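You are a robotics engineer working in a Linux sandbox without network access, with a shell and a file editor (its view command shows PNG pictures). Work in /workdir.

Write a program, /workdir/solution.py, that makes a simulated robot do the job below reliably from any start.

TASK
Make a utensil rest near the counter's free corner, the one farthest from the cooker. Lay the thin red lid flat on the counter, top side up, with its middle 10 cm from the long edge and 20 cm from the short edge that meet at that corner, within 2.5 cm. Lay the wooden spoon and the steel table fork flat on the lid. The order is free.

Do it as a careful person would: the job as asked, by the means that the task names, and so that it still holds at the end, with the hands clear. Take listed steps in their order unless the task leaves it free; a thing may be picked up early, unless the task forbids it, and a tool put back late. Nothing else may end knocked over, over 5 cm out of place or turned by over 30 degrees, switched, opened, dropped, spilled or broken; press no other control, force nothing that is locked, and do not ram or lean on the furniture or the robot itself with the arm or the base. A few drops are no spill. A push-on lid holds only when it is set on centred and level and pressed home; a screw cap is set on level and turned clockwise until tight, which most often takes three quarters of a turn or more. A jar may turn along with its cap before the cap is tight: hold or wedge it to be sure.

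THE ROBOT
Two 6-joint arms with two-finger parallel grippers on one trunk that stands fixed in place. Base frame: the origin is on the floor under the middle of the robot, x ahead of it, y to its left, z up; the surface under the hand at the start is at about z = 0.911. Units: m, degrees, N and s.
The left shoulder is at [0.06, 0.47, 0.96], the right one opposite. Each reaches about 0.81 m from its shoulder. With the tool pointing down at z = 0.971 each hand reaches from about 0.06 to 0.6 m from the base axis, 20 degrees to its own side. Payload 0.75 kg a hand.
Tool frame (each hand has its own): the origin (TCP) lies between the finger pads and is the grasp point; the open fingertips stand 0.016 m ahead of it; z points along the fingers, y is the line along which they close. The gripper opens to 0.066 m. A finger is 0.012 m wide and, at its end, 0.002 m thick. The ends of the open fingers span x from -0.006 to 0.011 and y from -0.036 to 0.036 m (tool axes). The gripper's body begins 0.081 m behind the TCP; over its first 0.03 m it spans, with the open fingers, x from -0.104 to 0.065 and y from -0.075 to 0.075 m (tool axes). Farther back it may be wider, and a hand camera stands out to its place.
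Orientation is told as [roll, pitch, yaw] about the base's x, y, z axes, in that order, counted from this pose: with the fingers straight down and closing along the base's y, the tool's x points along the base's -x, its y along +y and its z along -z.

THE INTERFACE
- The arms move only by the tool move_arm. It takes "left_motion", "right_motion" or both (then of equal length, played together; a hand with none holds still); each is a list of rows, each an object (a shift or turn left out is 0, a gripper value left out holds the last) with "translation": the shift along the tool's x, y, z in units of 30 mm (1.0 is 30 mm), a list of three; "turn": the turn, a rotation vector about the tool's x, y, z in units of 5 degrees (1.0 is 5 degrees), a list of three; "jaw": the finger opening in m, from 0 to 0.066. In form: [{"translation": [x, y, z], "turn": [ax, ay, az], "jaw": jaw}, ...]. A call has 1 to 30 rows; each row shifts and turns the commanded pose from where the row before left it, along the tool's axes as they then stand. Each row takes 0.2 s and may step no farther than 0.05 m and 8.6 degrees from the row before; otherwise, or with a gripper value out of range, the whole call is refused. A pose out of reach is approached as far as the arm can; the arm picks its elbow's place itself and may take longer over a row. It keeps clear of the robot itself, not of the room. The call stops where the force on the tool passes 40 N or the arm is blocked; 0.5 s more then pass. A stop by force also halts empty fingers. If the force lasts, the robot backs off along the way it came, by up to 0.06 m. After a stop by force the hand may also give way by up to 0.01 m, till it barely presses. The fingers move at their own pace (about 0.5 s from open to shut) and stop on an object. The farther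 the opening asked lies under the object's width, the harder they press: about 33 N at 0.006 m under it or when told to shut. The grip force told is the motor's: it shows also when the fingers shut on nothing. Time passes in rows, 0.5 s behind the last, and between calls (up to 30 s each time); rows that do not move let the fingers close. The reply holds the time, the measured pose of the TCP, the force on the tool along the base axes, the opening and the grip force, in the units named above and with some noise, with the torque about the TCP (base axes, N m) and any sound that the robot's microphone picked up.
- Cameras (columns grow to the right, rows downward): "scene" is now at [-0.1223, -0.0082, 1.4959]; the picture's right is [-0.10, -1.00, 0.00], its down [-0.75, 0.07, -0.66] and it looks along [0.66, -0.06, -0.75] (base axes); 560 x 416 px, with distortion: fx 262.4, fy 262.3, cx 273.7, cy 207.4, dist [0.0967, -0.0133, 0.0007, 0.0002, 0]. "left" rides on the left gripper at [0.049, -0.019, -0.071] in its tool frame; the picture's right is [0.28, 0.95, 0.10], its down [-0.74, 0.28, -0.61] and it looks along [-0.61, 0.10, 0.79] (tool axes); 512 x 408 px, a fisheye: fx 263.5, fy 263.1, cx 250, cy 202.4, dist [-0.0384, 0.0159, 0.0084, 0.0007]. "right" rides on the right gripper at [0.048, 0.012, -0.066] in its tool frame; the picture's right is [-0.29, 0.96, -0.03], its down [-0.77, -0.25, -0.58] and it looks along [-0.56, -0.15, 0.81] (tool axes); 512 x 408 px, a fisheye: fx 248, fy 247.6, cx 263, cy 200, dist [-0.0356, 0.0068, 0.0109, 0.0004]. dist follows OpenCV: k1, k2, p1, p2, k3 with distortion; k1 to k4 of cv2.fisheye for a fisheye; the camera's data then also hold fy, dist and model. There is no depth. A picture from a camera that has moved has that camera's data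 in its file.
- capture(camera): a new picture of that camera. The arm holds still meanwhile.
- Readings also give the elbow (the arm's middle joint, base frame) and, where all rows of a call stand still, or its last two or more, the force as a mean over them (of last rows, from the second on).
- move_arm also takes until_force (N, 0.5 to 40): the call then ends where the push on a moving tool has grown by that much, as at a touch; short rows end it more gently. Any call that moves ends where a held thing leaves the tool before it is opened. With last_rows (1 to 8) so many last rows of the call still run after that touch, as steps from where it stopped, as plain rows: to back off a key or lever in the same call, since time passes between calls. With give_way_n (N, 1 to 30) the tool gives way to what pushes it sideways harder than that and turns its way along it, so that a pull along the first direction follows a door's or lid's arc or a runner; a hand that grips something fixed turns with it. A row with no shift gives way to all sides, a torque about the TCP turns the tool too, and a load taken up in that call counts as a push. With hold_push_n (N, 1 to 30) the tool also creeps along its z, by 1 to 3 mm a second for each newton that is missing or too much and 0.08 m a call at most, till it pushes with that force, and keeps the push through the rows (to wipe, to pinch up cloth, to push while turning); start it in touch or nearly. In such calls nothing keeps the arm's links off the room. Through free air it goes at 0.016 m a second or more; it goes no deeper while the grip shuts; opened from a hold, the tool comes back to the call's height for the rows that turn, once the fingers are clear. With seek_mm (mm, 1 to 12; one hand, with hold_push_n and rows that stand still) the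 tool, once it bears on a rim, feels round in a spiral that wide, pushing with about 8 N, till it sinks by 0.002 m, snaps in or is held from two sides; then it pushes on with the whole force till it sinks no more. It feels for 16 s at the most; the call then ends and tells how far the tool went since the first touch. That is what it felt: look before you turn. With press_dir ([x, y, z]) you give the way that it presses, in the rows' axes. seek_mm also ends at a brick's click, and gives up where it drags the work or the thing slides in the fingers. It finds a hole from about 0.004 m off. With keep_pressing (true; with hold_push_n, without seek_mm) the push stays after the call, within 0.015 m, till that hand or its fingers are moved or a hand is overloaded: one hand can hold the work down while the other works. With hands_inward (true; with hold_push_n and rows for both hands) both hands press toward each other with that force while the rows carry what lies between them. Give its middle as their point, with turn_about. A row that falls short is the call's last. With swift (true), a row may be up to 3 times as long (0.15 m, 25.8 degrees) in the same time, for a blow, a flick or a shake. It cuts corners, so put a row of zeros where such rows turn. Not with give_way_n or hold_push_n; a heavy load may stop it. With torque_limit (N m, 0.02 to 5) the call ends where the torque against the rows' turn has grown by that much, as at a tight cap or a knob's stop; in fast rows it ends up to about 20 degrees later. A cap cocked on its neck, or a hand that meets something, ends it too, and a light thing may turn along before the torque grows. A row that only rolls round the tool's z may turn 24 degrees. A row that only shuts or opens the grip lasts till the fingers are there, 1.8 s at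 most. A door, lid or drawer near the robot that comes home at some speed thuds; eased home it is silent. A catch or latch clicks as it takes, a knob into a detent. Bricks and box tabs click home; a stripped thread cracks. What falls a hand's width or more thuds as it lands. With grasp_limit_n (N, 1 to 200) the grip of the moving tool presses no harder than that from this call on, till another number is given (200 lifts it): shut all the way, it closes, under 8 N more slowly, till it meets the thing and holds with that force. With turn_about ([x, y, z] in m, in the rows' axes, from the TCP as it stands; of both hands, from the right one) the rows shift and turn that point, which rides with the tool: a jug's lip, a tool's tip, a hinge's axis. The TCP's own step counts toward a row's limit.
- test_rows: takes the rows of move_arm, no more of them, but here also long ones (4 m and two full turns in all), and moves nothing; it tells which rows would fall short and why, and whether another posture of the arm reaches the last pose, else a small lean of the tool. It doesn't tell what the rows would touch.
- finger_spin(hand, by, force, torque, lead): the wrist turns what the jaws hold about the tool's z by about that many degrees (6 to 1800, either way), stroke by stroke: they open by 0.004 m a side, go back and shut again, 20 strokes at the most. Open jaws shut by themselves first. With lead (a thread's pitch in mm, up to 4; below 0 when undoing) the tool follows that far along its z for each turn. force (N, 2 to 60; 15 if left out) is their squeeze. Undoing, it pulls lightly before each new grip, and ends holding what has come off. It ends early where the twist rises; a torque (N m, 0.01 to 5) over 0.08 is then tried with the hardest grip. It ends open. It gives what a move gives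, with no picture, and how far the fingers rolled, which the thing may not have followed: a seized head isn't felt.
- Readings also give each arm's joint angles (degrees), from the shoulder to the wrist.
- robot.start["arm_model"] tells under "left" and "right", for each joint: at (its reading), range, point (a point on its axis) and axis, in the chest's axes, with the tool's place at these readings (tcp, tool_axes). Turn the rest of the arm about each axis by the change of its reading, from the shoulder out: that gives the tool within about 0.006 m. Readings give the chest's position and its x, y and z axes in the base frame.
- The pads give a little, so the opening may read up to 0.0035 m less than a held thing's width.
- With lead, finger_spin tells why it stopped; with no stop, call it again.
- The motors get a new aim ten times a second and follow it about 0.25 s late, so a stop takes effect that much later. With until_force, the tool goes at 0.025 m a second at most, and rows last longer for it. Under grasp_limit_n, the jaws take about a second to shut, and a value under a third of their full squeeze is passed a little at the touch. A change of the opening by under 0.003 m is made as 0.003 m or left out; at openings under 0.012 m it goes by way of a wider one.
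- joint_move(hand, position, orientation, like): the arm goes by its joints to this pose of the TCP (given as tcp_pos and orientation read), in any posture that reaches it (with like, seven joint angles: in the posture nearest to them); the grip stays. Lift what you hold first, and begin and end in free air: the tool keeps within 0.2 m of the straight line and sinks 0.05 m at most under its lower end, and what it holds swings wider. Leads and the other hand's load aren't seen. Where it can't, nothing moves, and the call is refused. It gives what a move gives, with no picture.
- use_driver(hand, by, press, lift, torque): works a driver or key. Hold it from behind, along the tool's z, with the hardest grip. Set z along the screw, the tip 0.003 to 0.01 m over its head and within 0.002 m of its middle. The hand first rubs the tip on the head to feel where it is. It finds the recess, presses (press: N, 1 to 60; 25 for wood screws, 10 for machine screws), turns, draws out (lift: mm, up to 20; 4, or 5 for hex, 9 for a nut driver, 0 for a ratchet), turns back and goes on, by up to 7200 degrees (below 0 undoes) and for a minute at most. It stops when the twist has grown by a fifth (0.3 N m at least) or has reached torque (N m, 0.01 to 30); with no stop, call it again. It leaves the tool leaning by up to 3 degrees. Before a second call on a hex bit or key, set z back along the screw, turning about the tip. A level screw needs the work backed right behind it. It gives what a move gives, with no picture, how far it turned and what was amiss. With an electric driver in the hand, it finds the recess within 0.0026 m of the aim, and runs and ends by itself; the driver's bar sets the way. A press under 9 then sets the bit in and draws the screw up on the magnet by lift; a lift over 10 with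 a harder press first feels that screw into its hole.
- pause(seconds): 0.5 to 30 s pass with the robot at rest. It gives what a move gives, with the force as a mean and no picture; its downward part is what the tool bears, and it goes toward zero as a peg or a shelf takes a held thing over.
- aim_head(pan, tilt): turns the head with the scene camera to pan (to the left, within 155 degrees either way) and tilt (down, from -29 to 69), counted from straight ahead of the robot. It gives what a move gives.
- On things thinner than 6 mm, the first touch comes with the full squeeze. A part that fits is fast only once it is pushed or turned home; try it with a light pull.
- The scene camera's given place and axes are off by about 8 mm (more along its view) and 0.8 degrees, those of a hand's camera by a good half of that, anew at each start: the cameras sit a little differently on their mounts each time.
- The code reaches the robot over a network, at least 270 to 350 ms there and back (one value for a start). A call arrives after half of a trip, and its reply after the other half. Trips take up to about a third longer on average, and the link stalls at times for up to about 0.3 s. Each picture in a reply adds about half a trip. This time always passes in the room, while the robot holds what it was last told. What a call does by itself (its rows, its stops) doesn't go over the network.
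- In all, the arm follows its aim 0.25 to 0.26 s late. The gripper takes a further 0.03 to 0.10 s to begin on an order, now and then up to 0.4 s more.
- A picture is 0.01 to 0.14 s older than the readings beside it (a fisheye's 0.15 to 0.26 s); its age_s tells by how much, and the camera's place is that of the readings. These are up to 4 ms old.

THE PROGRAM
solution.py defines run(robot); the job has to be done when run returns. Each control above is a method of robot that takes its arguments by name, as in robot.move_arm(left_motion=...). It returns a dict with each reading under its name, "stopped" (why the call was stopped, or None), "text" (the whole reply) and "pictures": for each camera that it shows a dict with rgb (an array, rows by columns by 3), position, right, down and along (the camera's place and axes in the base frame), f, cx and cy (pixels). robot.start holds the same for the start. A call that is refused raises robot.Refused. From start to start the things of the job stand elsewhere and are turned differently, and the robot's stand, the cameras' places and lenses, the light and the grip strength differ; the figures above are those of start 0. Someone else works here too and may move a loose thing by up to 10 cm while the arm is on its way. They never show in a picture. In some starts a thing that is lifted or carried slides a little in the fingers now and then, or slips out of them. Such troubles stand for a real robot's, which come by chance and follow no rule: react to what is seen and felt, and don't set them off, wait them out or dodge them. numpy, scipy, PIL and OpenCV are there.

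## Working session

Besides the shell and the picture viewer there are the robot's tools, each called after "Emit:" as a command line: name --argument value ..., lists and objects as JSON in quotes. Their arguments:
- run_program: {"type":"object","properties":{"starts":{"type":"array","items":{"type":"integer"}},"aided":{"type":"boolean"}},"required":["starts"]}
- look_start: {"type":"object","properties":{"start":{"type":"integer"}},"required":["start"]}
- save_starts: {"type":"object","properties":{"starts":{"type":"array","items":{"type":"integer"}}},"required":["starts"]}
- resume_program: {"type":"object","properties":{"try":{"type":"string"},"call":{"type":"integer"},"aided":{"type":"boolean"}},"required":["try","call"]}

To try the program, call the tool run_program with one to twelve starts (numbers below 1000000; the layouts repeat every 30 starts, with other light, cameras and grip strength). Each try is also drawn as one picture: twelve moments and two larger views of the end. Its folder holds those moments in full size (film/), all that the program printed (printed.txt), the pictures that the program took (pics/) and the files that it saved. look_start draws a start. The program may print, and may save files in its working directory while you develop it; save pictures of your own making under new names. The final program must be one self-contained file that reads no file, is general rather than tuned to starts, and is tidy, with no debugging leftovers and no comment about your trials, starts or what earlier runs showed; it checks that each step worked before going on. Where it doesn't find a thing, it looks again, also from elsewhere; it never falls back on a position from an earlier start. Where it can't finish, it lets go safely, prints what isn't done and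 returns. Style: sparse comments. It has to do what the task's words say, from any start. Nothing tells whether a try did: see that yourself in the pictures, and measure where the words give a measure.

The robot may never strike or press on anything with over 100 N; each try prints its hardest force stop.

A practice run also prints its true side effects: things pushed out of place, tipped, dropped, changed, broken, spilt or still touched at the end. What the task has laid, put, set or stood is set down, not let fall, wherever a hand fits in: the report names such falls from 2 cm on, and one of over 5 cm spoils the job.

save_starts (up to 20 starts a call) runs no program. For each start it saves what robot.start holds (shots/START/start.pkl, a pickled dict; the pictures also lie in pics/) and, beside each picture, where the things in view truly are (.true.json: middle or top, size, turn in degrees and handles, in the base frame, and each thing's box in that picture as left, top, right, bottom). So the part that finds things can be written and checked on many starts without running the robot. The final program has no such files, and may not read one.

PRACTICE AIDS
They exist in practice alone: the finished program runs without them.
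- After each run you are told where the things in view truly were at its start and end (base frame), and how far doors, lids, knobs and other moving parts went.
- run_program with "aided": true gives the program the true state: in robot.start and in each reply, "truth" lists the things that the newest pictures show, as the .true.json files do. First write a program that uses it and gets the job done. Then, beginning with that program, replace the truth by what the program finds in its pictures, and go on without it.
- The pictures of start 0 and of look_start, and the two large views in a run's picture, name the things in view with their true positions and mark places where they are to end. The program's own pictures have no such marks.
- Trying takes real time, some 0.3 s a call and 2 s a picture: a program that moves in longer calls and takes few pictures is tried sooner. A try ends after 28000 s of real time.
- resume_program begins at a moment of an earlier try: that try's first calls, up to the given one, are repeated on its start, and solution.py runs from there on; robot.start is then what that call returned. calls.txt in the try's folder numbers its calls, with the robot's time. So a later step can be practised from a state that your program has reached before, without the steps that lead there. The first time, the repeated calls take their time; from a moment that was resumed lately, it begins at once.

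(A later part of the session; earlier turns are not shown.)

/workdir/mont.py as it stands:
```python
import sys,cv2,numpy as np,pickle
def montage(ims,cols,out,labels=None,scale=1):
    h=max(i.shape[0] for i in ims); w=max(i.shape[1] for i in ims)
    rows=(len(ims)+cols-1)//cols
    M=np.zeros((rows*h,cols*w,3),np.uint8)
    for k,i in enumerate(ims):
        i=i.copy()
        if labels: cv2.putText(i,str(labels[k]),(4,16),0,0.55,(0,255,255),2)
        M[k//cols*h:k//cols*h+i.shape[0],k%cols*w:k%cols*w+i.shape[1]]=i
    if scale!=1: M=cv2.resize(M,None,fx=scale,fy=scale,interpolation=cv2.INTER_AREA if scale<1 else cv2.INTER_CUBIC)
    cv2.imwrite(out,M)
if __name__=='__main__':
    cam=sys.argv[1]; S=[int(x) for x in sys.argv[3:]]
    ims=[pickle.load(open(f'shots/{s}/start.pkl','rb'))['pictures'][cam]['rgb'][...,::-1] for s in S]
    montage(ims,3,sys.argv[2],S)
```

View /workdir/v/a.png

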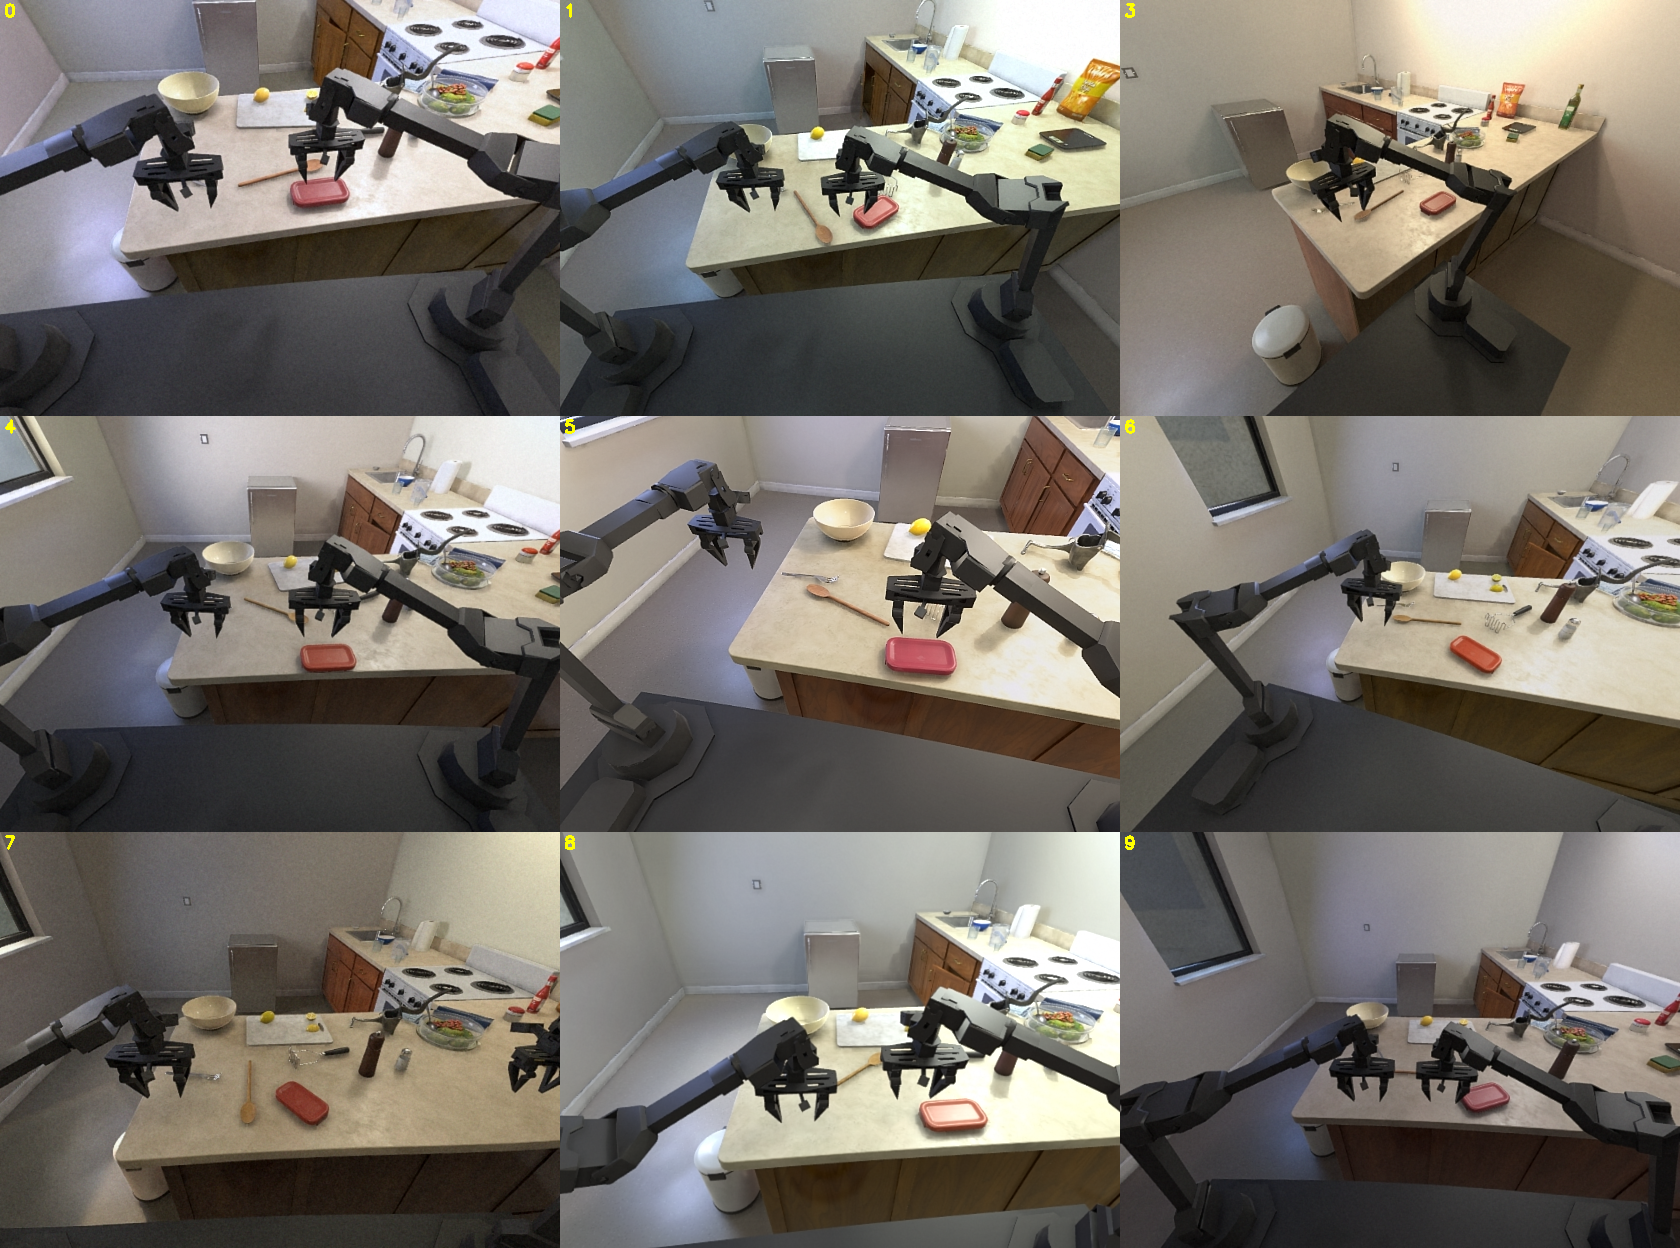

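```bash
cd /workdir; cat > summ.py <<'E'
import json,glob,pickle,numpy as np,os
for s in sorted(int(x) for x in os.listdir('shots')):
    f=f'shots/{s}/pics/000_scene.true.json'
    if not os.path.exists(f): continue
    T={}
    for c in ['left','right','scene']:
        for t in json.load(open(f'shots/{s}/pics/000_{c}.true.json'))['things']: T[t['name']]=t
    d=pickle.load(open(f'shots/{s}/start.pkl','rb'))
    print(s,d['head pan, tilt'],d['left_tcp_pos'],d['right_tcp_pos'], 'f',d['pictures']['scene']['f'], np.round(d['pictures']['scene']['position'],2))
    if 'laminate counter' in T:
        c=T['laminate counter']; y=np.radians(c['yaw']); u=np.array([np.cos(y),np.sin(y)]); v=np.array([-u[1],u[0]])
        cs=[np.array(c['top'][:2])+a*u*c['size'][0]/2+b*v*c['size'][1]/2 for a in(-1,1) for b in(-1,1)]
        print('     counter',c['top'],c['size'],c['yaw'],[tuple(np.round(k,3).tolist()) for k in cs])
    for n,t in T.items():
        if n in('laminate counter','pepper mill head'): continue
        print('    ',n,t.get('centre',t.get('top')),t.get('size'),t.get('yaw'),t.get('tilt'),t.get('foot_top_z'))
E
python3 summ.py
```

```text
0 [-5.5, 48.8] [0.2626, 0.1246, 1.0867] [0.3169, -0.1586, 1.0862] f 262.4 [-0.12 -0.01  1.5 ]
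     counter [0.715, -0.423, 0.911] [1.56, 0.74] -85.0 [(0.278, 0.322), (1.016, 0.386), (0.414, -1.232), (1.152, -1.168)]
     lid [0.414, -0.203, 0.929] [0.17, 0.098, 0.017] -86.0 0 [0.921, 0.938]
     wooden spoon [0.516, -0.101, 0.919] [0.299, 0.048, 0.016] -74.0 0 [0.911, 0.927]
     fork [0.515, 0.205, 0.922] [0.199, 0.026, 0.022] 66.0 0 [0.911, 0.933]
     pepper mill [0.594, -0.477, 0.97] [0.056, 0.056, 0.119] -69.0 0 [0.911, 1.03]
1 [-5.8, 49.5] [0.3169, 0.159, 1.0798] [0.2785, -0.0817, 1.0792] f 220.6 [-0.12 -0.01  1.49]
     lid [0.415, -0.2, 0.923] [0.17, 0.098, 0.017] -58.0 0 [0.914, 0.931]
     wooden spoon [0.432, 0.041, 0.912] [0.299, 0.048, 0.016] -155.0 0 [0.904, 0.92]
     fork [0.637, 0.182, 0.915] [0.186, 0.024, 0.021] -149.0 0 [0.904, 0.926]
3 [-44.4, 36.6] [0.2997, 0.4702, 1.1575] [0.283, -0.3085, 1.1655] f 233.5 [-0.14 -0.07  1.52]
     lid [0.356, -0.777, 0.928] [0.17, 0.098, 0.017] -91.0 0 [0.919, 0.936]
     wooden spoon [0.537, -0.601, 0.917] [0.299, 0.048, 0.016] 94.0 0 [0.909, 0.925]
     fork [0.663, -0.439, 0.921] [0.183, 0.024, 0.023] 71.0 0 [0.909, 0.933]
4 [-0.5, 41.8] [0.3035, 0.1836, 1.0853] [0.2735, -0.0978, 1.1195] f 234.2 [-0.11 -0.    1.51]
     counter [0.706, -0.449, 0.909] [1.56, 0.74] -87.0 [(0.296, 0.311), (1.035, 0.349), (0.377, -1.247), (1.116, -1.209)]
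     lid [0.349, -0.166, 0.928] [0.17, 0.098, 0.017] -87.0 0 [0.919, 0.936]
     wooden spoon [0.605, 0.006, 0.917] [0.299, 0.048, 0.016] -120.0 0 [0.909, 0.925]
     fork [0.661, 0.243, 0.92] [0.184, 0.024, 0.021] -133.0 0 [0.909, 0.931]
5 [11.0, 46.4] [0.4349, 0.4032, 1.082] [0.2872, -0.0448, 1.0808] f 283.9 [-0.12  0.02  1.5 ]
     counter [0.66, -0.385, 0.906] [1.56, 0.74] -90.0 [(0.29, 0.395), (1.03, 0.395), (0.29, -1.165), (1.03, -1.165)]
     lid [0.347, -0.075, 0.925] [0.17, 0.098, 0.017] -85.0 0 [0.916, 0.933]
     wooden spoon [0.51, 0.146, 0.914] [0.299, 0.048, 0.016] 66.0 0 [0.906, 0.922]
     fork [0.621, 0.292, 0.917] [0.199, 0.026, 0.022] -92.0 0 [0.906, 0.928]
     pepper mill [0.528, -0.327, 0.966] [0.056, 0.056, 0.119] -53.0 0 [0.906, 1.025]
     potato masher [0.611, -0.175, 0.936] [0.257, 0.09, 0.06] 141.0 0 [0.906, 0.966]
6 [17.0, 41.5] [0.2875, 0.2068, 1.1416] [0.376, -0.6531, 1.0776] f 209.9 [-0.12  0.03  1.51]
     counter [0.745, -0.365, 0.912] [1.56, 0.74] -84.0 [(0.295, 0.372), (1.031, 0.449), (0.459, -1.179), (1.195, -1.102)]
     lid [0.448, -0.097, 0.93] [0.17, 0.098, 0.017] -121.0 0 [0.921, 0.938]
     wooden spoon [0.596, 0.103, 0.919] [0.299, 0.048, 0.016] 99.0 0 [0.911, 0.927]
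     fork [0.672, 0.269, 0.922] [0.181, 0.023, 0.021] -73.0 0 [0.911, 0.933]
     salt shaker [0.651, -0.417, 0.955] [0.042, 0.042, 0.088] -57.0 0 [0.911, 0.999]
7 [-1.4, 33.9] [0.2927, 0.2006, 1.1412] [0.3602, -0.6785, 1.0664] f 249.6 [-0.11 -0.    1.52]
     counter [0.697, -0.417, 0.904] [1.56, 0.74] -88.0 [(0.3, 0.35), (1.04, 0.375), (0.354, -1.209), (1.094, -1.184)]
     lid [0.454, -0.137, 0.922] [0.17, 0.098, 0.017] -141.0 0 [0.914, 0.93]
     wooden spoon [0.53, 0.03, 0.912] [0.299, 0.048, 0.016] -180.0 0 [0.904, 0.919]
     fork [0.602, 0.233, 0.914] [0.21, 0.027, 0.022] -101.0 0 [0.904, 0.925]
     salt shaker [0.628, -0.537, 0.948] [0.042, 0.042, 0.088] -97.0 0 [0.904, 0.992]
     pepper mill [0.603, -0.402, 0.963] [0.056, 0.056, 0.119] -51.0 0 [0.904, 1.023]
8 [-6.0, 35.8] [0.2867, 0.0459, 1.0794] [0.2889, -0.2052, 1.1298] f 285.3 [-0.11 -0.01  1.52]
     counter [0.693, -0.545, 0.905] [1.56, 0.74] -91.0 [(0.337, 0.241), (1.077, 0.228), (0.309, -1.318), (1.049, -1.331)]
     lid [0.396, -0.36, 0.923] [0.17, 0.098, 0.017] -89.0 0 [0.914, 0.931]
     wooden spoon [0.613, -0.123, 0.912] [0.299, 0.048, 0.016] -52.0 0 [0.904, 0.92]
     fork [0.669, 0.089, 0.916] [0.197, 0.025, 0.022] -30.0 0 [0.904, 0.927]
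9 [2.3, 33.5] [0.2586, 0.132, 1.1143] [0.2823, -0.0676, 1.0851] f 207.1 [-0.11  0.    1.52]
     counter [0.718, -0.359, 0.911] [1.56, 0.74] -90.0 [(0.348, 0.421), (1.088, 0.421), (0.348, -1.139), (1.088, -1.139)]
     lid [0.434, -0.25, 0.93] [0.17, 0.098, 0.017] -69.0 0 [0.921, 0.938]
     wooden spoon [0.564, -0.016, 0.919] [0.299, 0.048, 0.016] -92.0 0 [0.911, 0.927]
     fork [0.726, 0.194, 0.923] [0.185, 0.024, 0.023] 28.0 0 [0.911, 0.934]
10 [-15.7, 50.8] [0.3007, 0.4701, 1.1573] [0.2638, -0.3257, 1.1879] f 244.3 [-0.13 -0.02  1.49]
     counter [0.717, -0.528, 0.905] [1.56, 0.74] -83.0 [(0.255, 0.201), (0.989, 0.291), (0.445, -1.347), (1.179, -1.257)]
     lid [0.41, -0.423, 0.923] [0.17, 0.098, 0.017] -86.0 0 [0.915, 0.932]
     wooden spoon [0.553, -0.177, 0.913] [0.299, 0.048, 0.016] -105.0 0 [0.905, 0.921]
     fork [0.667, -0.206, 0.916] [0.194, 0.025, 0.021] -131.0 0 [0.905, 0.927]
11 [-5.0, 39.2] [0.2874, 0.0426, 1.0832] [0.3417, -0.2413, 1.0843] f 230.7 [-0.11 -0.01  1.51]
     counter [0.736, -0.527, 0.909] [1.56, 0.74] -84.0 [(0.286, 0.21), (1.022, 0.287), (0.45, -1.341), (1.186, -1.264)]
     lid [0.436, -0.337, 0.927] [0.17, 0.098, 0.017] -27.0 0 [0.919, 0.935]
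     wooden spoon [0.612, -0.237, 0.917] [0.299, 0.048, 0.016] 169.0 0 [0.909, 0.924]
     fork [0.542, 0.06, 0.919] [0.21, 0.027, 0.021] 116.0 0 [0.909, 0.93]
     potato masher [0.663, -0.454, 0.939] [0.257, 0.09, 0.06] 58.0 0 [0.908, 0.969]
12 [17.9, 45.5] [0.2898, 0.2035, 1.1172] [0.2828, -0.0656, 1.0868] f 245.1 [-0.12  0.03  1.5 ]
     counter [0.663, -0.423, 0.912] [1.56, 0.74] -94.0 [(0.348, 0.381), (1.087, 0.329), (0.239, -1.175), (0.978, -1.227)]
     lid [0.348, -0.108, 0.93] [0.17, 0.098, 0.017] -90.0 0 [0.922, 0.939]
     wooden spoon [0.57, 0.012, 0.92] [0.299, 0.048, 0.016] -13.0 0 [0.912, 0.928]
     fork [0.602, 0.308, 0.923] [0.199, 0.025, 0.021] 138.0 0 [0.912, 0.933]
13 [24.2, 51.3] [0.3435, 0.3242, 1.088] [0.3003, -0.4701, 1.1577] f 240.7 [-0.13  0.03  1.49]
     counter [0.678, -0.385, 0.911] [1.56, 0.74] -91.0 [(0.322, 0.401), (1.062, 0.388), (0.294, -1.158), (1.034, -1.171)]
     lid [0.338, -0.08, 0.93] [0.17, 0.098, 0.017] -91.0 0 [0.921, 0.938]
     wooden spoon [0.607, 0.281, 0.919] [0.299, 0.048, 0.016] -41.0 0 [0.911, 0.927]
     fork [0.496, 0.167, 0.922] [0.199, 0.026, 0.021] 96.0 0 [0.911, 0.932]
     salt shaker [0.514, -0.494, 0.955] [0.042, 0.042, 0.088] -78.0 0 [0.911, 0.999]
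     pepper mill [0.545, -0.427, 0.971] [0.056, 0.056, 0.119] -118.0 0 [0.911, 1.03]
     potato masher [0.554, -0.191, 0.941] [0.257, 0.09, 0.06] 127.0 0 [0.911, 0.971]
14 [16.7, 45.7] [0.3228, 0.4838, 1.1664] [0.2998, -0.4706, 1.1582] f 270.1 [-0.12  0.03  1.5 ]
     counter [0.647, -0.14, 0.911] [1.56, 0.74] -95.0 [(0.346, 0.669), (1.084, 0.605), (0.21, -0.885), (0.948, -0.949)]
     lid [0.378, 0.073, 0.93] [0.17, 0.098, 0.017] -91.0 0 [0.921, 0.938]
     wooden spoon [0.513, 0.134, 0.919] [0.299, 0.048, 0.016] 93.0 0 [0.911, 0.927]
     fork [0.655, 0.347, 0.922] [0.182, 0.023, 0.022] -3.0 0 [0.911, 0.933]
     pepper mill [0.498, -0.258, 0.971] [0.056, 0.056, 0.119] -84.0 0 [0.911, 1.03]
     salt shaker [0.588, -0.354, 0.955] [0.042, 0.042, 0.088] -127.0 0 [0.911, 0.999]
     peeled avocado half [0.673, -0.568, 0.931] None None None None
15 [-3.7, 34.0] [0.268, 0.1127, 1.083] [0.3083, -0.1742, 1.0823] f 208.2 [-0.11 -0.01  1.52]
     counter [0.701, -0.381, 0.907] [1.56, 0.74] -90.0 [(0.331, 0.399), (1.071, 0.399), (0.331, -1.161), (1.071, -1.161)]
     lid [0.413, -0.25, 0.926] [0.17, 0.098, 0.017] -46.0 0 [0.917, 0.934]
     wooden spoon [0.558, -0.092, 0.915] [0.299, 0.048, 0.016] -8.0 0 [0.907, 0.923]
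     fork [0.486, 0.066, 0.918] [0.189, 0.024, 0.022] -170.0 0 [0.907, 0.929]
16 [-4.2, 41.7] [0.2692, 0.1088, 1.0749] [0.2608, -0.1275, 1.0968] f 245.0 [-0.12 -0.01  1.51]
     lid [0.363, -0.24, 0.919] [0.17, 0.098, 0.017] -63.0 0 [0.91, 0.927]
     wooden spoon [0.567, -0.158, 0.908] [0.299, 0.048, 0.016] -10.0 0 [0.9, 0.916]
     fork [0.584, 0.114, 0.912] [0.201, 0.026, 0.023] -36.0 0 [0.9, 0.923]
17 [10.2, 47.0] [0.3216, 0.2682, 1.083] [0.3002, -0.4699, 1.157] f 225.8 [-0.12  0.02  1.5 ]
     counter [0.66, -0.321, 0.907] [1.56, 0.74] -93.0 [(0.331, 0.477), (1.07, 0.439), (0.25, -1.081), (0.989, -1.119)]
     lid [0.363, -0.014, 0.925] [0.17, 0.098, 0.017] -94.0 0 [0.917, 0.933]
     wooden spoon [0.605, 0.103, 0.915] [0.299, 0.048, 0.016] 149.0 0 [0.907, 0.922]
     fork [0.711, 0.352, 0.918] [0.209, 0.027, 0.023] 55.0 0 [0.907, 0.929]
     pepper mill [0.486, -0.332, 0.966] [0.056, 0.056, 0.119] -119.0 0 [0.907, 1.026]
     salt shaker [0.515, -0.417, 0.951] [0.042, 0.042, 0.088] -46.0 0 [0.907, 0.995]
     potato masher [0.564, -0.179, 0.937] [0.257, 0.09, 0.06] 84.0 0 [0.906, 0.967]
18 [1.1, 44.3] [0.2971, 0.1937, 1.0944] [0.3551, -0.6862, 1.0831] f 241.1 [-0.12  0.    1.5 ]
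     counter [0.755, -0.355, 0.918] [1.56, 0.74] -84.0 [(0.305, 0.382), (1.041, 0.459), (0.469, -1.169), (1.205, -1.092)]
     lid [0.451, -0.189, 0.937] [0.17, 0.098, 0.017] -85.0 0 [0.928, 0.945]
     wooden spoon [0.519, 0.029, 0.926] [0.299, 0.048, 0.016] 176.0 0 [0.918, 0.934]
     fork [0.565, 0.168, 0.928] [0.186, 0.024, 0.02] 16.0 0 [0.918, 0.938]
     salt shaker [0.65, -0.5, 0.962] [0.042, 0.042, 0.088] -75.0 0 [0.918, 1.006]
19 [-43.7, 35.5] [0.3006, 0.4697, 1.1574] [0.29, -0.3414, 1.1761] f 202.4 [-0.14 -0.07  1.52]
     counter [0.662, -0.921, 0.915] [1.56, 0.74] -88.0 [(0.265, -0.154), (1.005, -0.129), (0.319, -1.713), (1.059, -1.688)]
     lid [0.371, -0.705, 0.934] [0.17, 0.098, 0.017] -37.0 0 [0.925, 0.942]
     wooden spoon [0.583, -0.523, 0.923] [0.299, 0.048, 0.016] -138.0 0 [0.915, 0.931]
     fork [0.616, -0.281, 0.927] [0.197, 0.025, 0.023] -10.0 0 [0.915, 0.938]
20 [6.7, 40.1] [0.347, 0.2337, 1.0915] [0.2776, -0.0843, 1.0908] f 276.9 [-0.11  0.01  1.51]
     counter [0.648, -0.307, 0.915] [1.56, 0.74] -90.0 [(0.278, 0.473), (1.018, 0.473), (0.278, -1.087), (1.018, -1.087)]
     lid [0.357, -0.144, 0.934] [0.17, 0.098, 0.017] -90.0 0 [0.925, 0.942]
     wooden spoon [0.469, -0.019, 0.923] [0.299, 0.048, 0.016] 180.0 0 [0.915, 0.931]
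     fork [0.63, 0.125, 0.926] [0.208, 0.027, 0.02] 27.0 0 [0.915, 0.936]
21 [-8.4, 37.1] [0.2845, 0.0571, 1.0903] [0.3011, -0.1872, 1.1409] f 213.2 [-0.11 -0.01  1.51]
     counter [0.629, -0.58, 0.916] [1.56, 0.74] -91.0 [(0.273, 0.206), (1.013, 0.193), (0.245, -1.353), (0.985, -1.366)]
     lid [0.4, -0.263, 0.934] [0.17, 0.098, 0.017] -37.0 0 [0.926, 0.943]
     wooden spoon [0.679, 0.038, 0.924] [0.299, 0.048, 0.016] 100.0 0 [0.916, 0.932]
     fork [0.496, -0.037, 0.927] [0.208, 0.027, 0.023] -64.0 0 [0.916, 0.939]
22 [9.5, 38.5] [0.3345, 0.2519, 1.0896] [0.2912, -0.0169, 1.088] f 292.3 [-0.11  0.02  1.51]
     counter [0.68, -0.283, 0.914] [1.56, 0.74] -91.0 [(0.324, 0.503), (1.064, 0.49), (0.296, -1.056), (1.036, -1.069)]
     lid [0.382, -0.119, 0.932] [0.17, 0.098, 0.017] -97.0 0 [0.923, 0.94]
     wooden spoon [0.571, 0.138, 0.921] [0.299, 0.048, 0.016] -156.0 0 [0.913, 0.929]
     fork [0.649, 0.309, 0.925] [0.21, 0.027, 0.023] -117.0 0 [0.913, 0.936]
23 [7.9, 48.6] [0.3699, 0.2737, 1.0943] [0.284, -0.0593, 1.0931] f 293.7 [-0.12  0.01  1.5 ]
     counter [0.689, -0.322, 0.918] [1.56, 0.74] -90.0 [(0.319, 0.458), (1.059, 0.458), (0.319, -1.102), (1.059, -1.102)]
     lid [0.403, -0.142, 0.937] [0.17, 0.098, 0.017] -95.0 0 [0.928, 0.945]
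     wooden spoon [0.472, 0.058, 0.926] [0.299, 0.048, 0.016] 151.0 0 [0.918, 0.934]
     fork [0.548, 0.169, 0.929] [0.197, 0.025, 0.021] -23.0 0 [0.918, 0.939]
24 [18.6, 36.1] [0.322, 0.4644, 1.1585] [0.2999, -0.4697, 1.1577] f 294.8 [-0.12  0.03  1.52]
     counter [0.684, 0.049, 0.917] [1.56, 0.74] -95.0 [(0.383, 0.858), (1.121, 0.794), (0.247, -0.696), (0.985, -0.76)]
     lid [0.41, 0.187, 0.936] [0.17, 0.098, 0.017] -100.0 0 [0.927, 0.944]
     wooden spoon [0.453, 0.341, 0.925] [0.299, 0.048, 0.016] 161.0 0 [0.917, 0.933]
     fork [0.69, 0.542, 0.928] [0.207, 0.027, 0.022] -23.0 0 [0.917, 0.939]
     sponge [0.576, -0.624, 0.934] None None None None
     pepper mill [0.573, -0.172, 0.977] [0.056, 0.056, 0.119] -123.0 0 [0.917, 1.036]
25 [10.5, 32.1] [0.3582, 0.4663, 1.1572] [0.3003, -0.4694, 1.158] f 232.7 [-0.11  0.02  1.52]
     counter [0.668, -0.224, 0.916] [1.56, 0.74] -95.0 [(0.367, 0.585), (1.105, 0.521), (0.231, -0.969), (0.969, -1.033)]
     lid [0.404, 0.057, 0.934] [0.17, 0.098, 0.017] -100.0 0 [0.926, 0.942]
     wooden spoon [0.579, 0.199, 0.923] [0.299, 0.048, 0.016] -106.0 0 [0.916, 0.931]
     fork [0.729, 0.442, 0.926] [0.204, 0.026, 0.021] -43.0 0 [0.916, 0.936]
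     salt shaker [0.557, -0.388, 0.96] [0.042, 0.042, 0.088] -135.0 0 [0.916, 1.004]
     pepper mill [0.588, -0.295, 0.975] [0.056, 0.056, 0.119] -116.0 0 [0.916, 1.035]
26 [12.0, 44.6] [0.2482, 0.3375, 1.1943] [0.3954, -0.4696, 1.0359] f 244.8 [-0.12  0.02  1.5 ]
     counter [0.643, -0.178, 0.903] [1.56, 0.74] -96.0 [(0.357, 0.636), (1.093, 0.559), (0.193, -0.915), (0.929, -0.992)]
     lid [0.363, -0.016, 0.922] [0.17, 0.098, 0.017] -92.0 0 [0.913, 0.93]
     wooden spoon [0.597, 0.185, 0.911] [0.299, 0.048, 0.016] 20.0 0 [0.903, 0.919]
     fork [0.57, 0.379, 0.914] [0.205, 0.026, 0.021] 75.0 0 [0.903, 0.924]
     salt shaker [0.5, -0.38, 0.947] [0.042, 0.042, 0.088] -115.0 0 [0.903, 0.991]
     pepper mill [0.531, -0.286, 0.963] [0.056, 0.056, 0.119] -124.0 0 [0.903, 1.022]
     peeled avocado half [0.711, -0.582, 0.943] None None None None
     potato masher [0.586, -0.178, 0.933] [0.257, 0.09, 0.06] 123.0 0 [0.903, 0.963]
     avocado chunk [0.705, -0.625, 0.93] None None None None
     tomato piece [0.734, -0.612, 0.948] None None None None
     clear food tub [0.731, -0.609, 0.939] [0.225, 0.225, 0.066] -96.0 0 [0.906, 0.972]
27 [19.4, 43.5] [0.3084, 0.2832, 1.1439] [0.2904, -0.018, 1.0897] f 203.2 [-0.12  0.03  1.5 ]
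     lid [0.331, -0.036, 0.93] [0.17, 0.098, 0.017] -109.0 0 [0.922, 0.938]
     wooden spoon [0.484, 0.091, 0.92] [0.299, 0.048, 0.016] -14.0 0 [0.912, 0.927]
     fork [0.688, 0.317, 0.922] [0.194, 0.025, 0.02] 70.0 0 [0.912, 0.932]
     potato masher [0.629, -0.186, 0.942] [0.257, 0.09, 0.06] 113.0 0 [0.911, 0.972]
28 [-3.6, 41.8] [0.2613, 0.1272, 1.0808] [0.2805, -0.0742, 1.0799] f 238.1 [-0.12 -0.01  1.51]
     counter [0.755, -0.356, 0.905] [1.56, 0.74] -89.0 [(0.371, 0.417), (1.111, 0.43), (0.399, -1.142), (1.139, -1.129)]
     lid [0.46, -0.203, 0.924] [0.17, 0.098, 0.017] -95.0 0 [0.915, 0.932]
     wooden spoon [0.692, 0.117, 0.913] [0.299, 0.048, 0.016] -41.0 0 [0.905, 0.921]
     fork [0.568, 0.012, 0.916] [0.209, 0.027, 0.022] -160.0 0 [0.905, 0.927]
29 [20.0, 51.3] [0.3012, 0.425, 1.1212] [0.3001, -0.4697, 1.1576] f 215.8 [-0.13  0.03  1.49]
     counter [0.656, -0.218, 0.915] [1.56, 0.74] -90.0 [(0.286, 0.562), (1.026, 0.562), (0.286, -0.998), (1.026, -0.998)]
     lid [0.364, -0.049, 0.934] [0.17, 0.098, 0.017] -86.0 0 [0.925, 0.942]
     wooden spoon [0.406, 0.168, 0.923] [0.299, 0.048, 0.016] -35.0 0 [0.915, 0.931]
     fork [0.655, 0.382, 0.925] [0.192, 0.025, 0.02] 68.0 0 [0.915, 0.936]
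     pepper mill [0.532, -0.363, 0.975] [0.056, 0.056, 0.119] -95.0 0 [0.915, 1.034]
     salt shaker [0.567, -0.475, 0.959] [0.042, 0.042, 0.088] -48.0 0 [0.915, 1.003]
30 [2.5, 48.8] [0.2731, 0.1004, 1.0864] [0.2663, -0.1159, 1.0865] f 235.1 [-0.12  0.    1.5 ]
     counter [0.715, -0.423, 0.911] [1.56, 0.74] -85.0 [(0.278, 0.322), (1.016, 0.386), (0.414, -1.232), (1.152, -1.168)]
     lid [0.415, -0.203, 0.929] [0.17, 0.098, 0.017] -86.0 0 [0.921, 0.938]
     wooden spoon [0.516, -0.101, 0.919] [0.299, 0.048, 0.016] -74.0 0 [0.911, 0.927]
     fork [0.515, 0.205, 0.922] [0.199, 0.026, 0.022] 66.0 0 [0.911, 0.933]
31 [6.7, 39.6] [0.3049, 0.1811, 1.0801] [0.2836, -0.0617, 1.079] f 259.9 [-0.11  0.01  1.51]
     lid [0.415, -0.2, 0.923] [0.17, 0.098, 0.017] -58.0 0 [0.914, 0.931]
     wooden spoon [0.432, 0.041, 0.912] [0.299, 0.048, 0.016] -155.0 0 [0.904, 0.92]
     fork [0.637, 0.182, 0.915] [0.186, 0.024, 0.021] -149.0 0 [0.904, 0.926]
32 [-11.2, 36.6] [0.3001, 0.4699, 1.1576] [0.3021, -0.3277, 1.1814] f 278.0 [-0.11 -0.02  1.52]
     counter [0.64, -0.633, 0.917] [1.56, 0.74] -94.0 [(0.325, 0.171), (1.064, 0.119), (0.216, -1.385), (0.955, -1.437)]
     lid [0.369, -0.399, 0.935] [0.17, 0.098, 0.017] -102.0 0 [0.927, 0.944]
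     wooden spoon [0.615, -0.193, 0.925] [0.299, 0.048, 0.016] -78.0 0 [0.917, 0.933]
     fork [0.511, -0.295, 0.928] [0.205, 0.026, 0.023] -112.0 0 [0.917, 0.94]
33 [-33.8, 35.0] [0.3969, 0.4701, 1.1193] [0.2885, -0.3388, 1.1235] f 236.2 [-0.13 -0.05  1.52]
     lid [0.356, -0.777, 0.928] [0.17, 0.098, 0.017] -91.0 0 [0.919, 0.936]
     wooden spoon [0.537, -0.601, 0.917] [0.299, 0.048, 0.016] 94.0 0 [0.909, 0.925]
     fork [0.663, -0.439, 0.921] [0.183, 0.024, 0.023] 71.0 0 [0.909, 0.933]
34 [4.1, 47.2] [0.2983, 0.1916, 1.1435] [0.2838, -0.0607, 1.0844] f 232.4 [-0.12  0.01  1.5 ]
     counter [0.706, -0.449, 0.909] [1.56, 0.74] -87.0 [(0.296, 0.311), (1.035, 0.349), (0.377, -1.247), (1.116, -1.209)]
     lid [0.349, -0.165, 0.928] [0.17, 0.098, 0.017] -87.0 0 [0.919, 0.936]
     wooden spoon [0.605, 0.006, 0.917] [0.299, 0.048, 0.016] -120.0 0 [0.909, 0.925]
     fork [0.661, 0.244, 0.92] [0.184, 0.024, 0.021] -133.0 0 [0.909, 0.931]
35 [2.0, 43.3] [0.3328, 0.2546, 1.109] [0.3006, -0.47, 1.1573] f 216.5 [-0.12  0.    1.5 ]
     counter [0.66, -0.385, 0.906] [1.56, 0.74] -90.0 [(0.29, 0.395), (1.03, 0.395), (0.29, -1.165), (1.03, -1.165)]
     lid [0.347, -0.075, 0.925] [0.17, 0.098, 0.017] -85.0 0 [0.916, 0.933]
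     wooden spoon [0.51, 0.146, 0.914] [0.299, 0.048, 0.016] 66.0 0 [0.906, 0.922]
     fork [0.621, 0.292, 0.917] [0.199, 0.026, 0.022] -92.0 0 [0.906, 0.928]
     salt shaker [0.492, -0.468, 0.95] [0.042, 0.042, 0.088] -129.0 0 [0.906, 0.994]
     pepper mill [0.528, -0.327, 0.966] [0.056, 0.056, 0.119] -53.0 0 [0.906, 1.025]
36 [-0.6, 40.4] [0.2932, 0.1985, 1.1142] [0.2862, -0.0501, 1.0858] f 239.4 [-0.11 -0.    1.51]
     counter [0.745, -0.365, 0.912] [1.56, 0.74] -84.0 [(0.295, 0.372), (1.031, 0.449), (0.459, -1.179), (1.195, -1.102)]
     lid [0.448, -0.097, 0.93] [0.17, 0.098, 0.017] -121.0 0 [0.921, 0.938]
     wooden spoon [0.596, 0.103, 0.919] [0.299, 0.048, 0.016] 99.0 0 [0.911, 0.927]
     fork [0.672, 0.269, 0.922] [0.181, 0.023, 0.021] -73.0 0 [0.911, 0.933]
37 [6.1, 49.6] [0.3003, 0.1892, 1.0792] [0.2826, -0.0636, 1.0781] f 260.0 [-0.12  0.01  1.49]
     lid [0.454, -0.137, 0.922] [0.17, 0.098, 0.017] -141.0 0 [0.914, 0.93]
     wooden spoon [0.53, 0.03, 0.912] [0.299, 0.048, 0.016] -180.0 0 [0.904, 0.919]
     fork [0.602, 0.233, 0.914] [0.21, 0.027, 0.022] -101.0 0 [0.904, 0.925]
38 [-4.4, 35.1] [0.2746, 0.0937, 1.0802] [0.2915, -0.2013, 1.1307] f 215.2 [-0.11 -0.01  1.52]
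     counter [0.693, -0.546, 0.905] [1.56, 0.74] -91.0 [(0.337, 0.24), (1.077, 0.227), (0.309, -1.319), (1.049, -1.332)]
     lid [0.396, -0.36, 0.923] [0.17, 0.098, 0.017] -89.0 0 [0.914, 0.931]
     wooden spoon [0.613, -0.124, 0.912] [0.299, 0.048, 0.016] -52.0 0 [0.904, 0.92]
     fork [0.669, 0.089, 0.916] [0.197, 0.025, 0.022] -30.0 0 [0.904, 0.927]
39 [1.1, 40.6] [0.2679, 0.1118, 1.0865] [0.2768, -0.087, 1.0853] f 267.2 [-0.11  0.    1.51]
     counter [0.718, -0.359, 0.911] [1.56, 0.74] -90.0 [(0.348, 0.421), (1.088, 0.421), (0.348, -1.139), (1.088, -1.139)]
     lid [0.434, -0.25, 0.93] [0.17, 0.098, 0.017] -69.0 0 [0.921, 0.938]
     wooden spoon [0.564, -0.016, 0.919] [0.299, 0.048, 0.016] -92.0 0 [0.911, 0.927]
     fork [0.726, 0.194, 0.923] [0.185, 0.024, 0.023] 28.0 0 [0.911, 0.934]
```

```bash
cd /workdir; python3 mont.py scene v/a.png 10 11 12 13 14 15 16 17 18; python3 mont.py scene v/b.png 19 20 21 22 23 24 25 26 27 28 29 32
```

```text
(no output)
```

View /workdir/v/a.png

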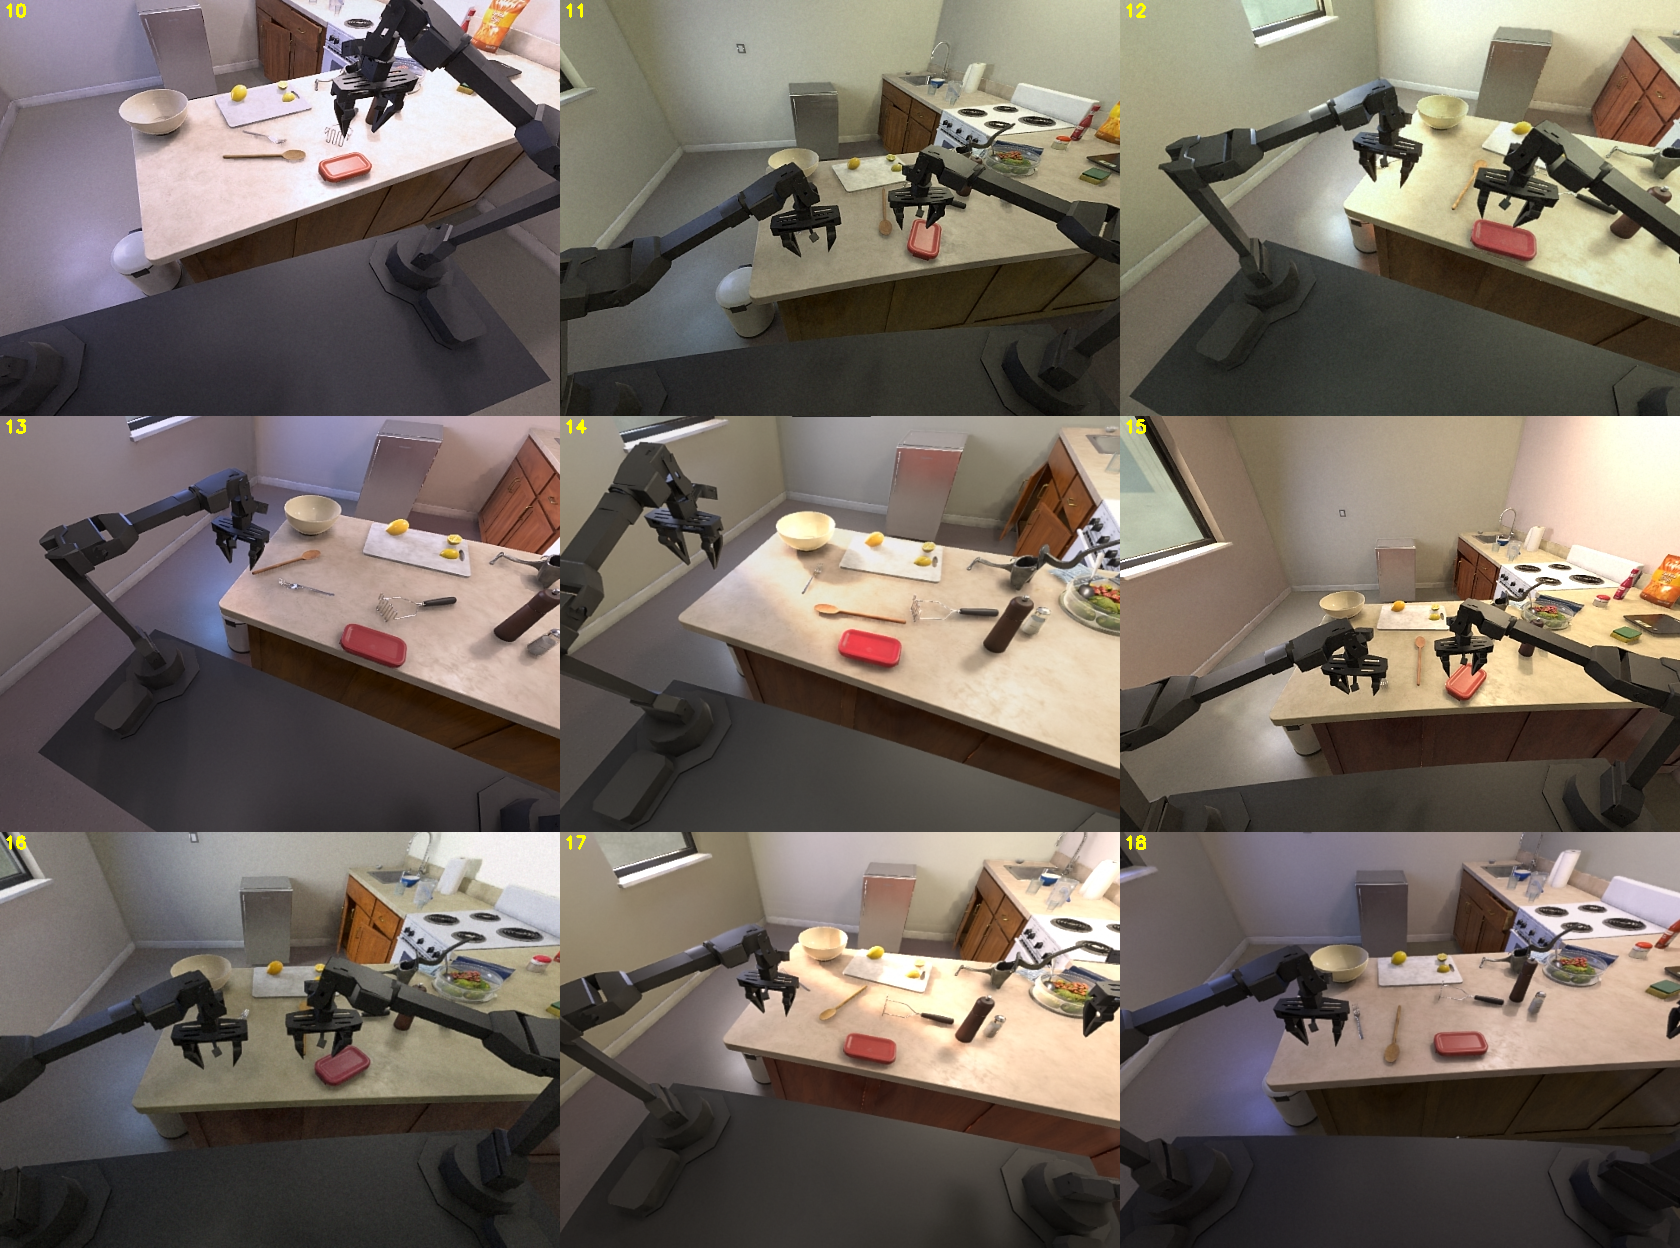

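View /workdir/v/b.png

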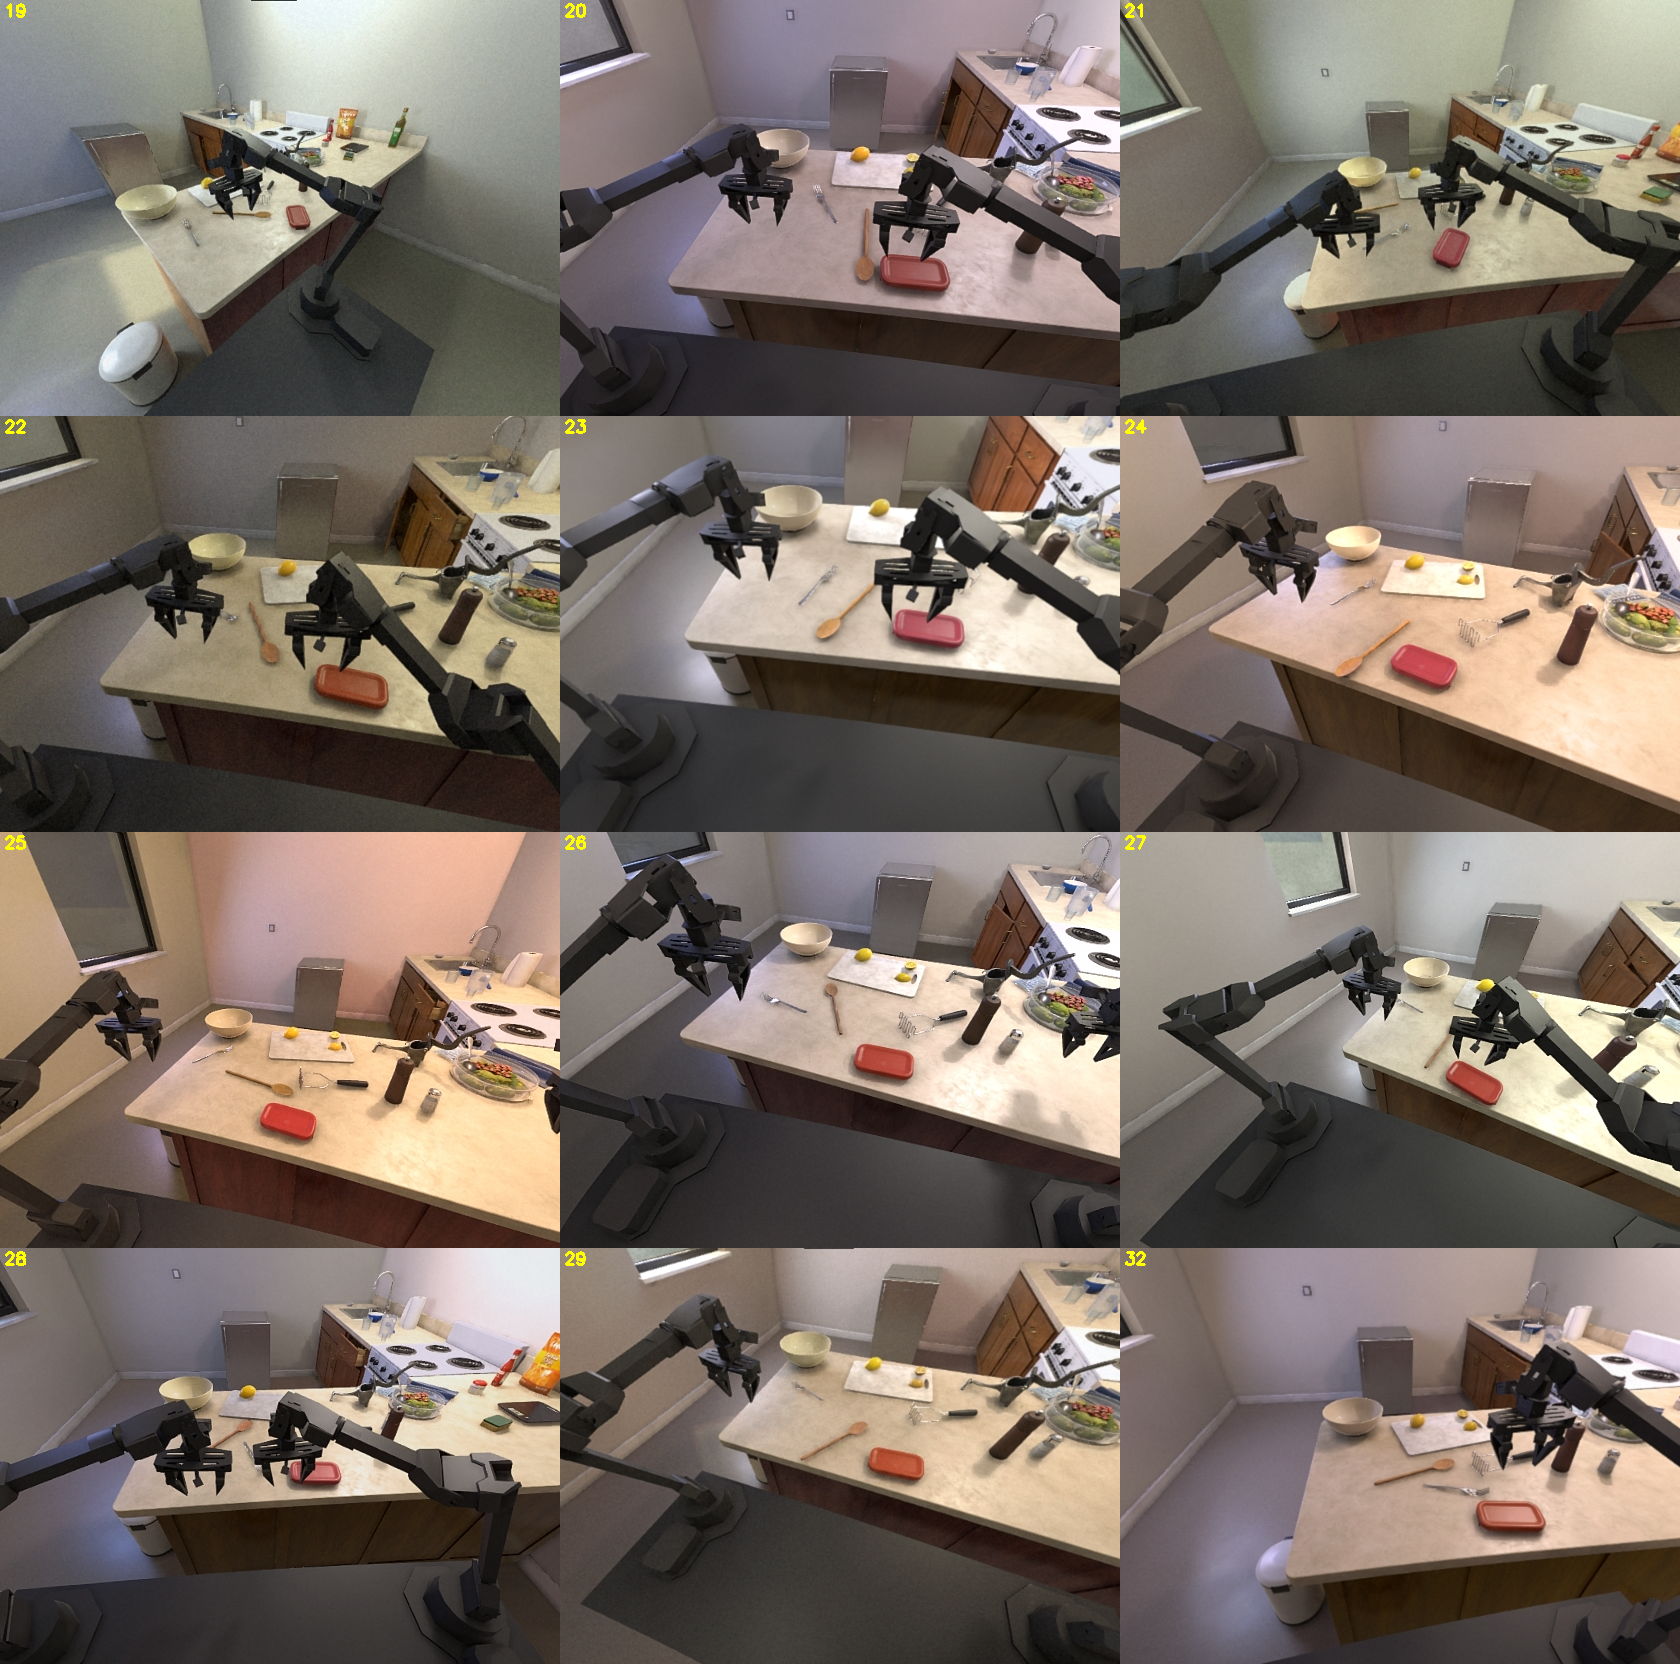

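```bash
cd /workdir; cat > crops.py <<'E'
import json,pickle,cv2,numpy as np,sys
from mont import montage
name=sys.argv[1]; cam=sys.argv[2]; ims=[];L=[]
for s in map(int,sys.argv[3:]):
    d=pickle.load(open(f'shots/{s}/start.pkl','rb'))
    if cam not in d['pictures']: continue
    T={t['name']:t for t in json.load(open(f'shots/{s}/pics/000_{cam}.true.json'))['things']}
    if name not in T or 'box' not in T[name]: continue
    b=T[name]['box']; cx=(b[0]+b[2])/2; cy=(b[1]+b[3])/2; r=max(b[2]-b[0],b[3]-b[1])*0.65
    k=250/r
    M=np.array([[k,0,250-k*cx],[0,k,200-k*cy]])
    ims.append(cv2.warpAffine(d['pictures'][cam]['rgb'][...,::-1],M,(500,400),flags=cv2.INTER_CUBIC));L.append(s)
montage(ims[:12],3,'v/a.png',L)
E
python3 crops.py lid right 0 1 4 5 8 9 11 12 15 16 20 21 22 23
```

```text
(no output)
```

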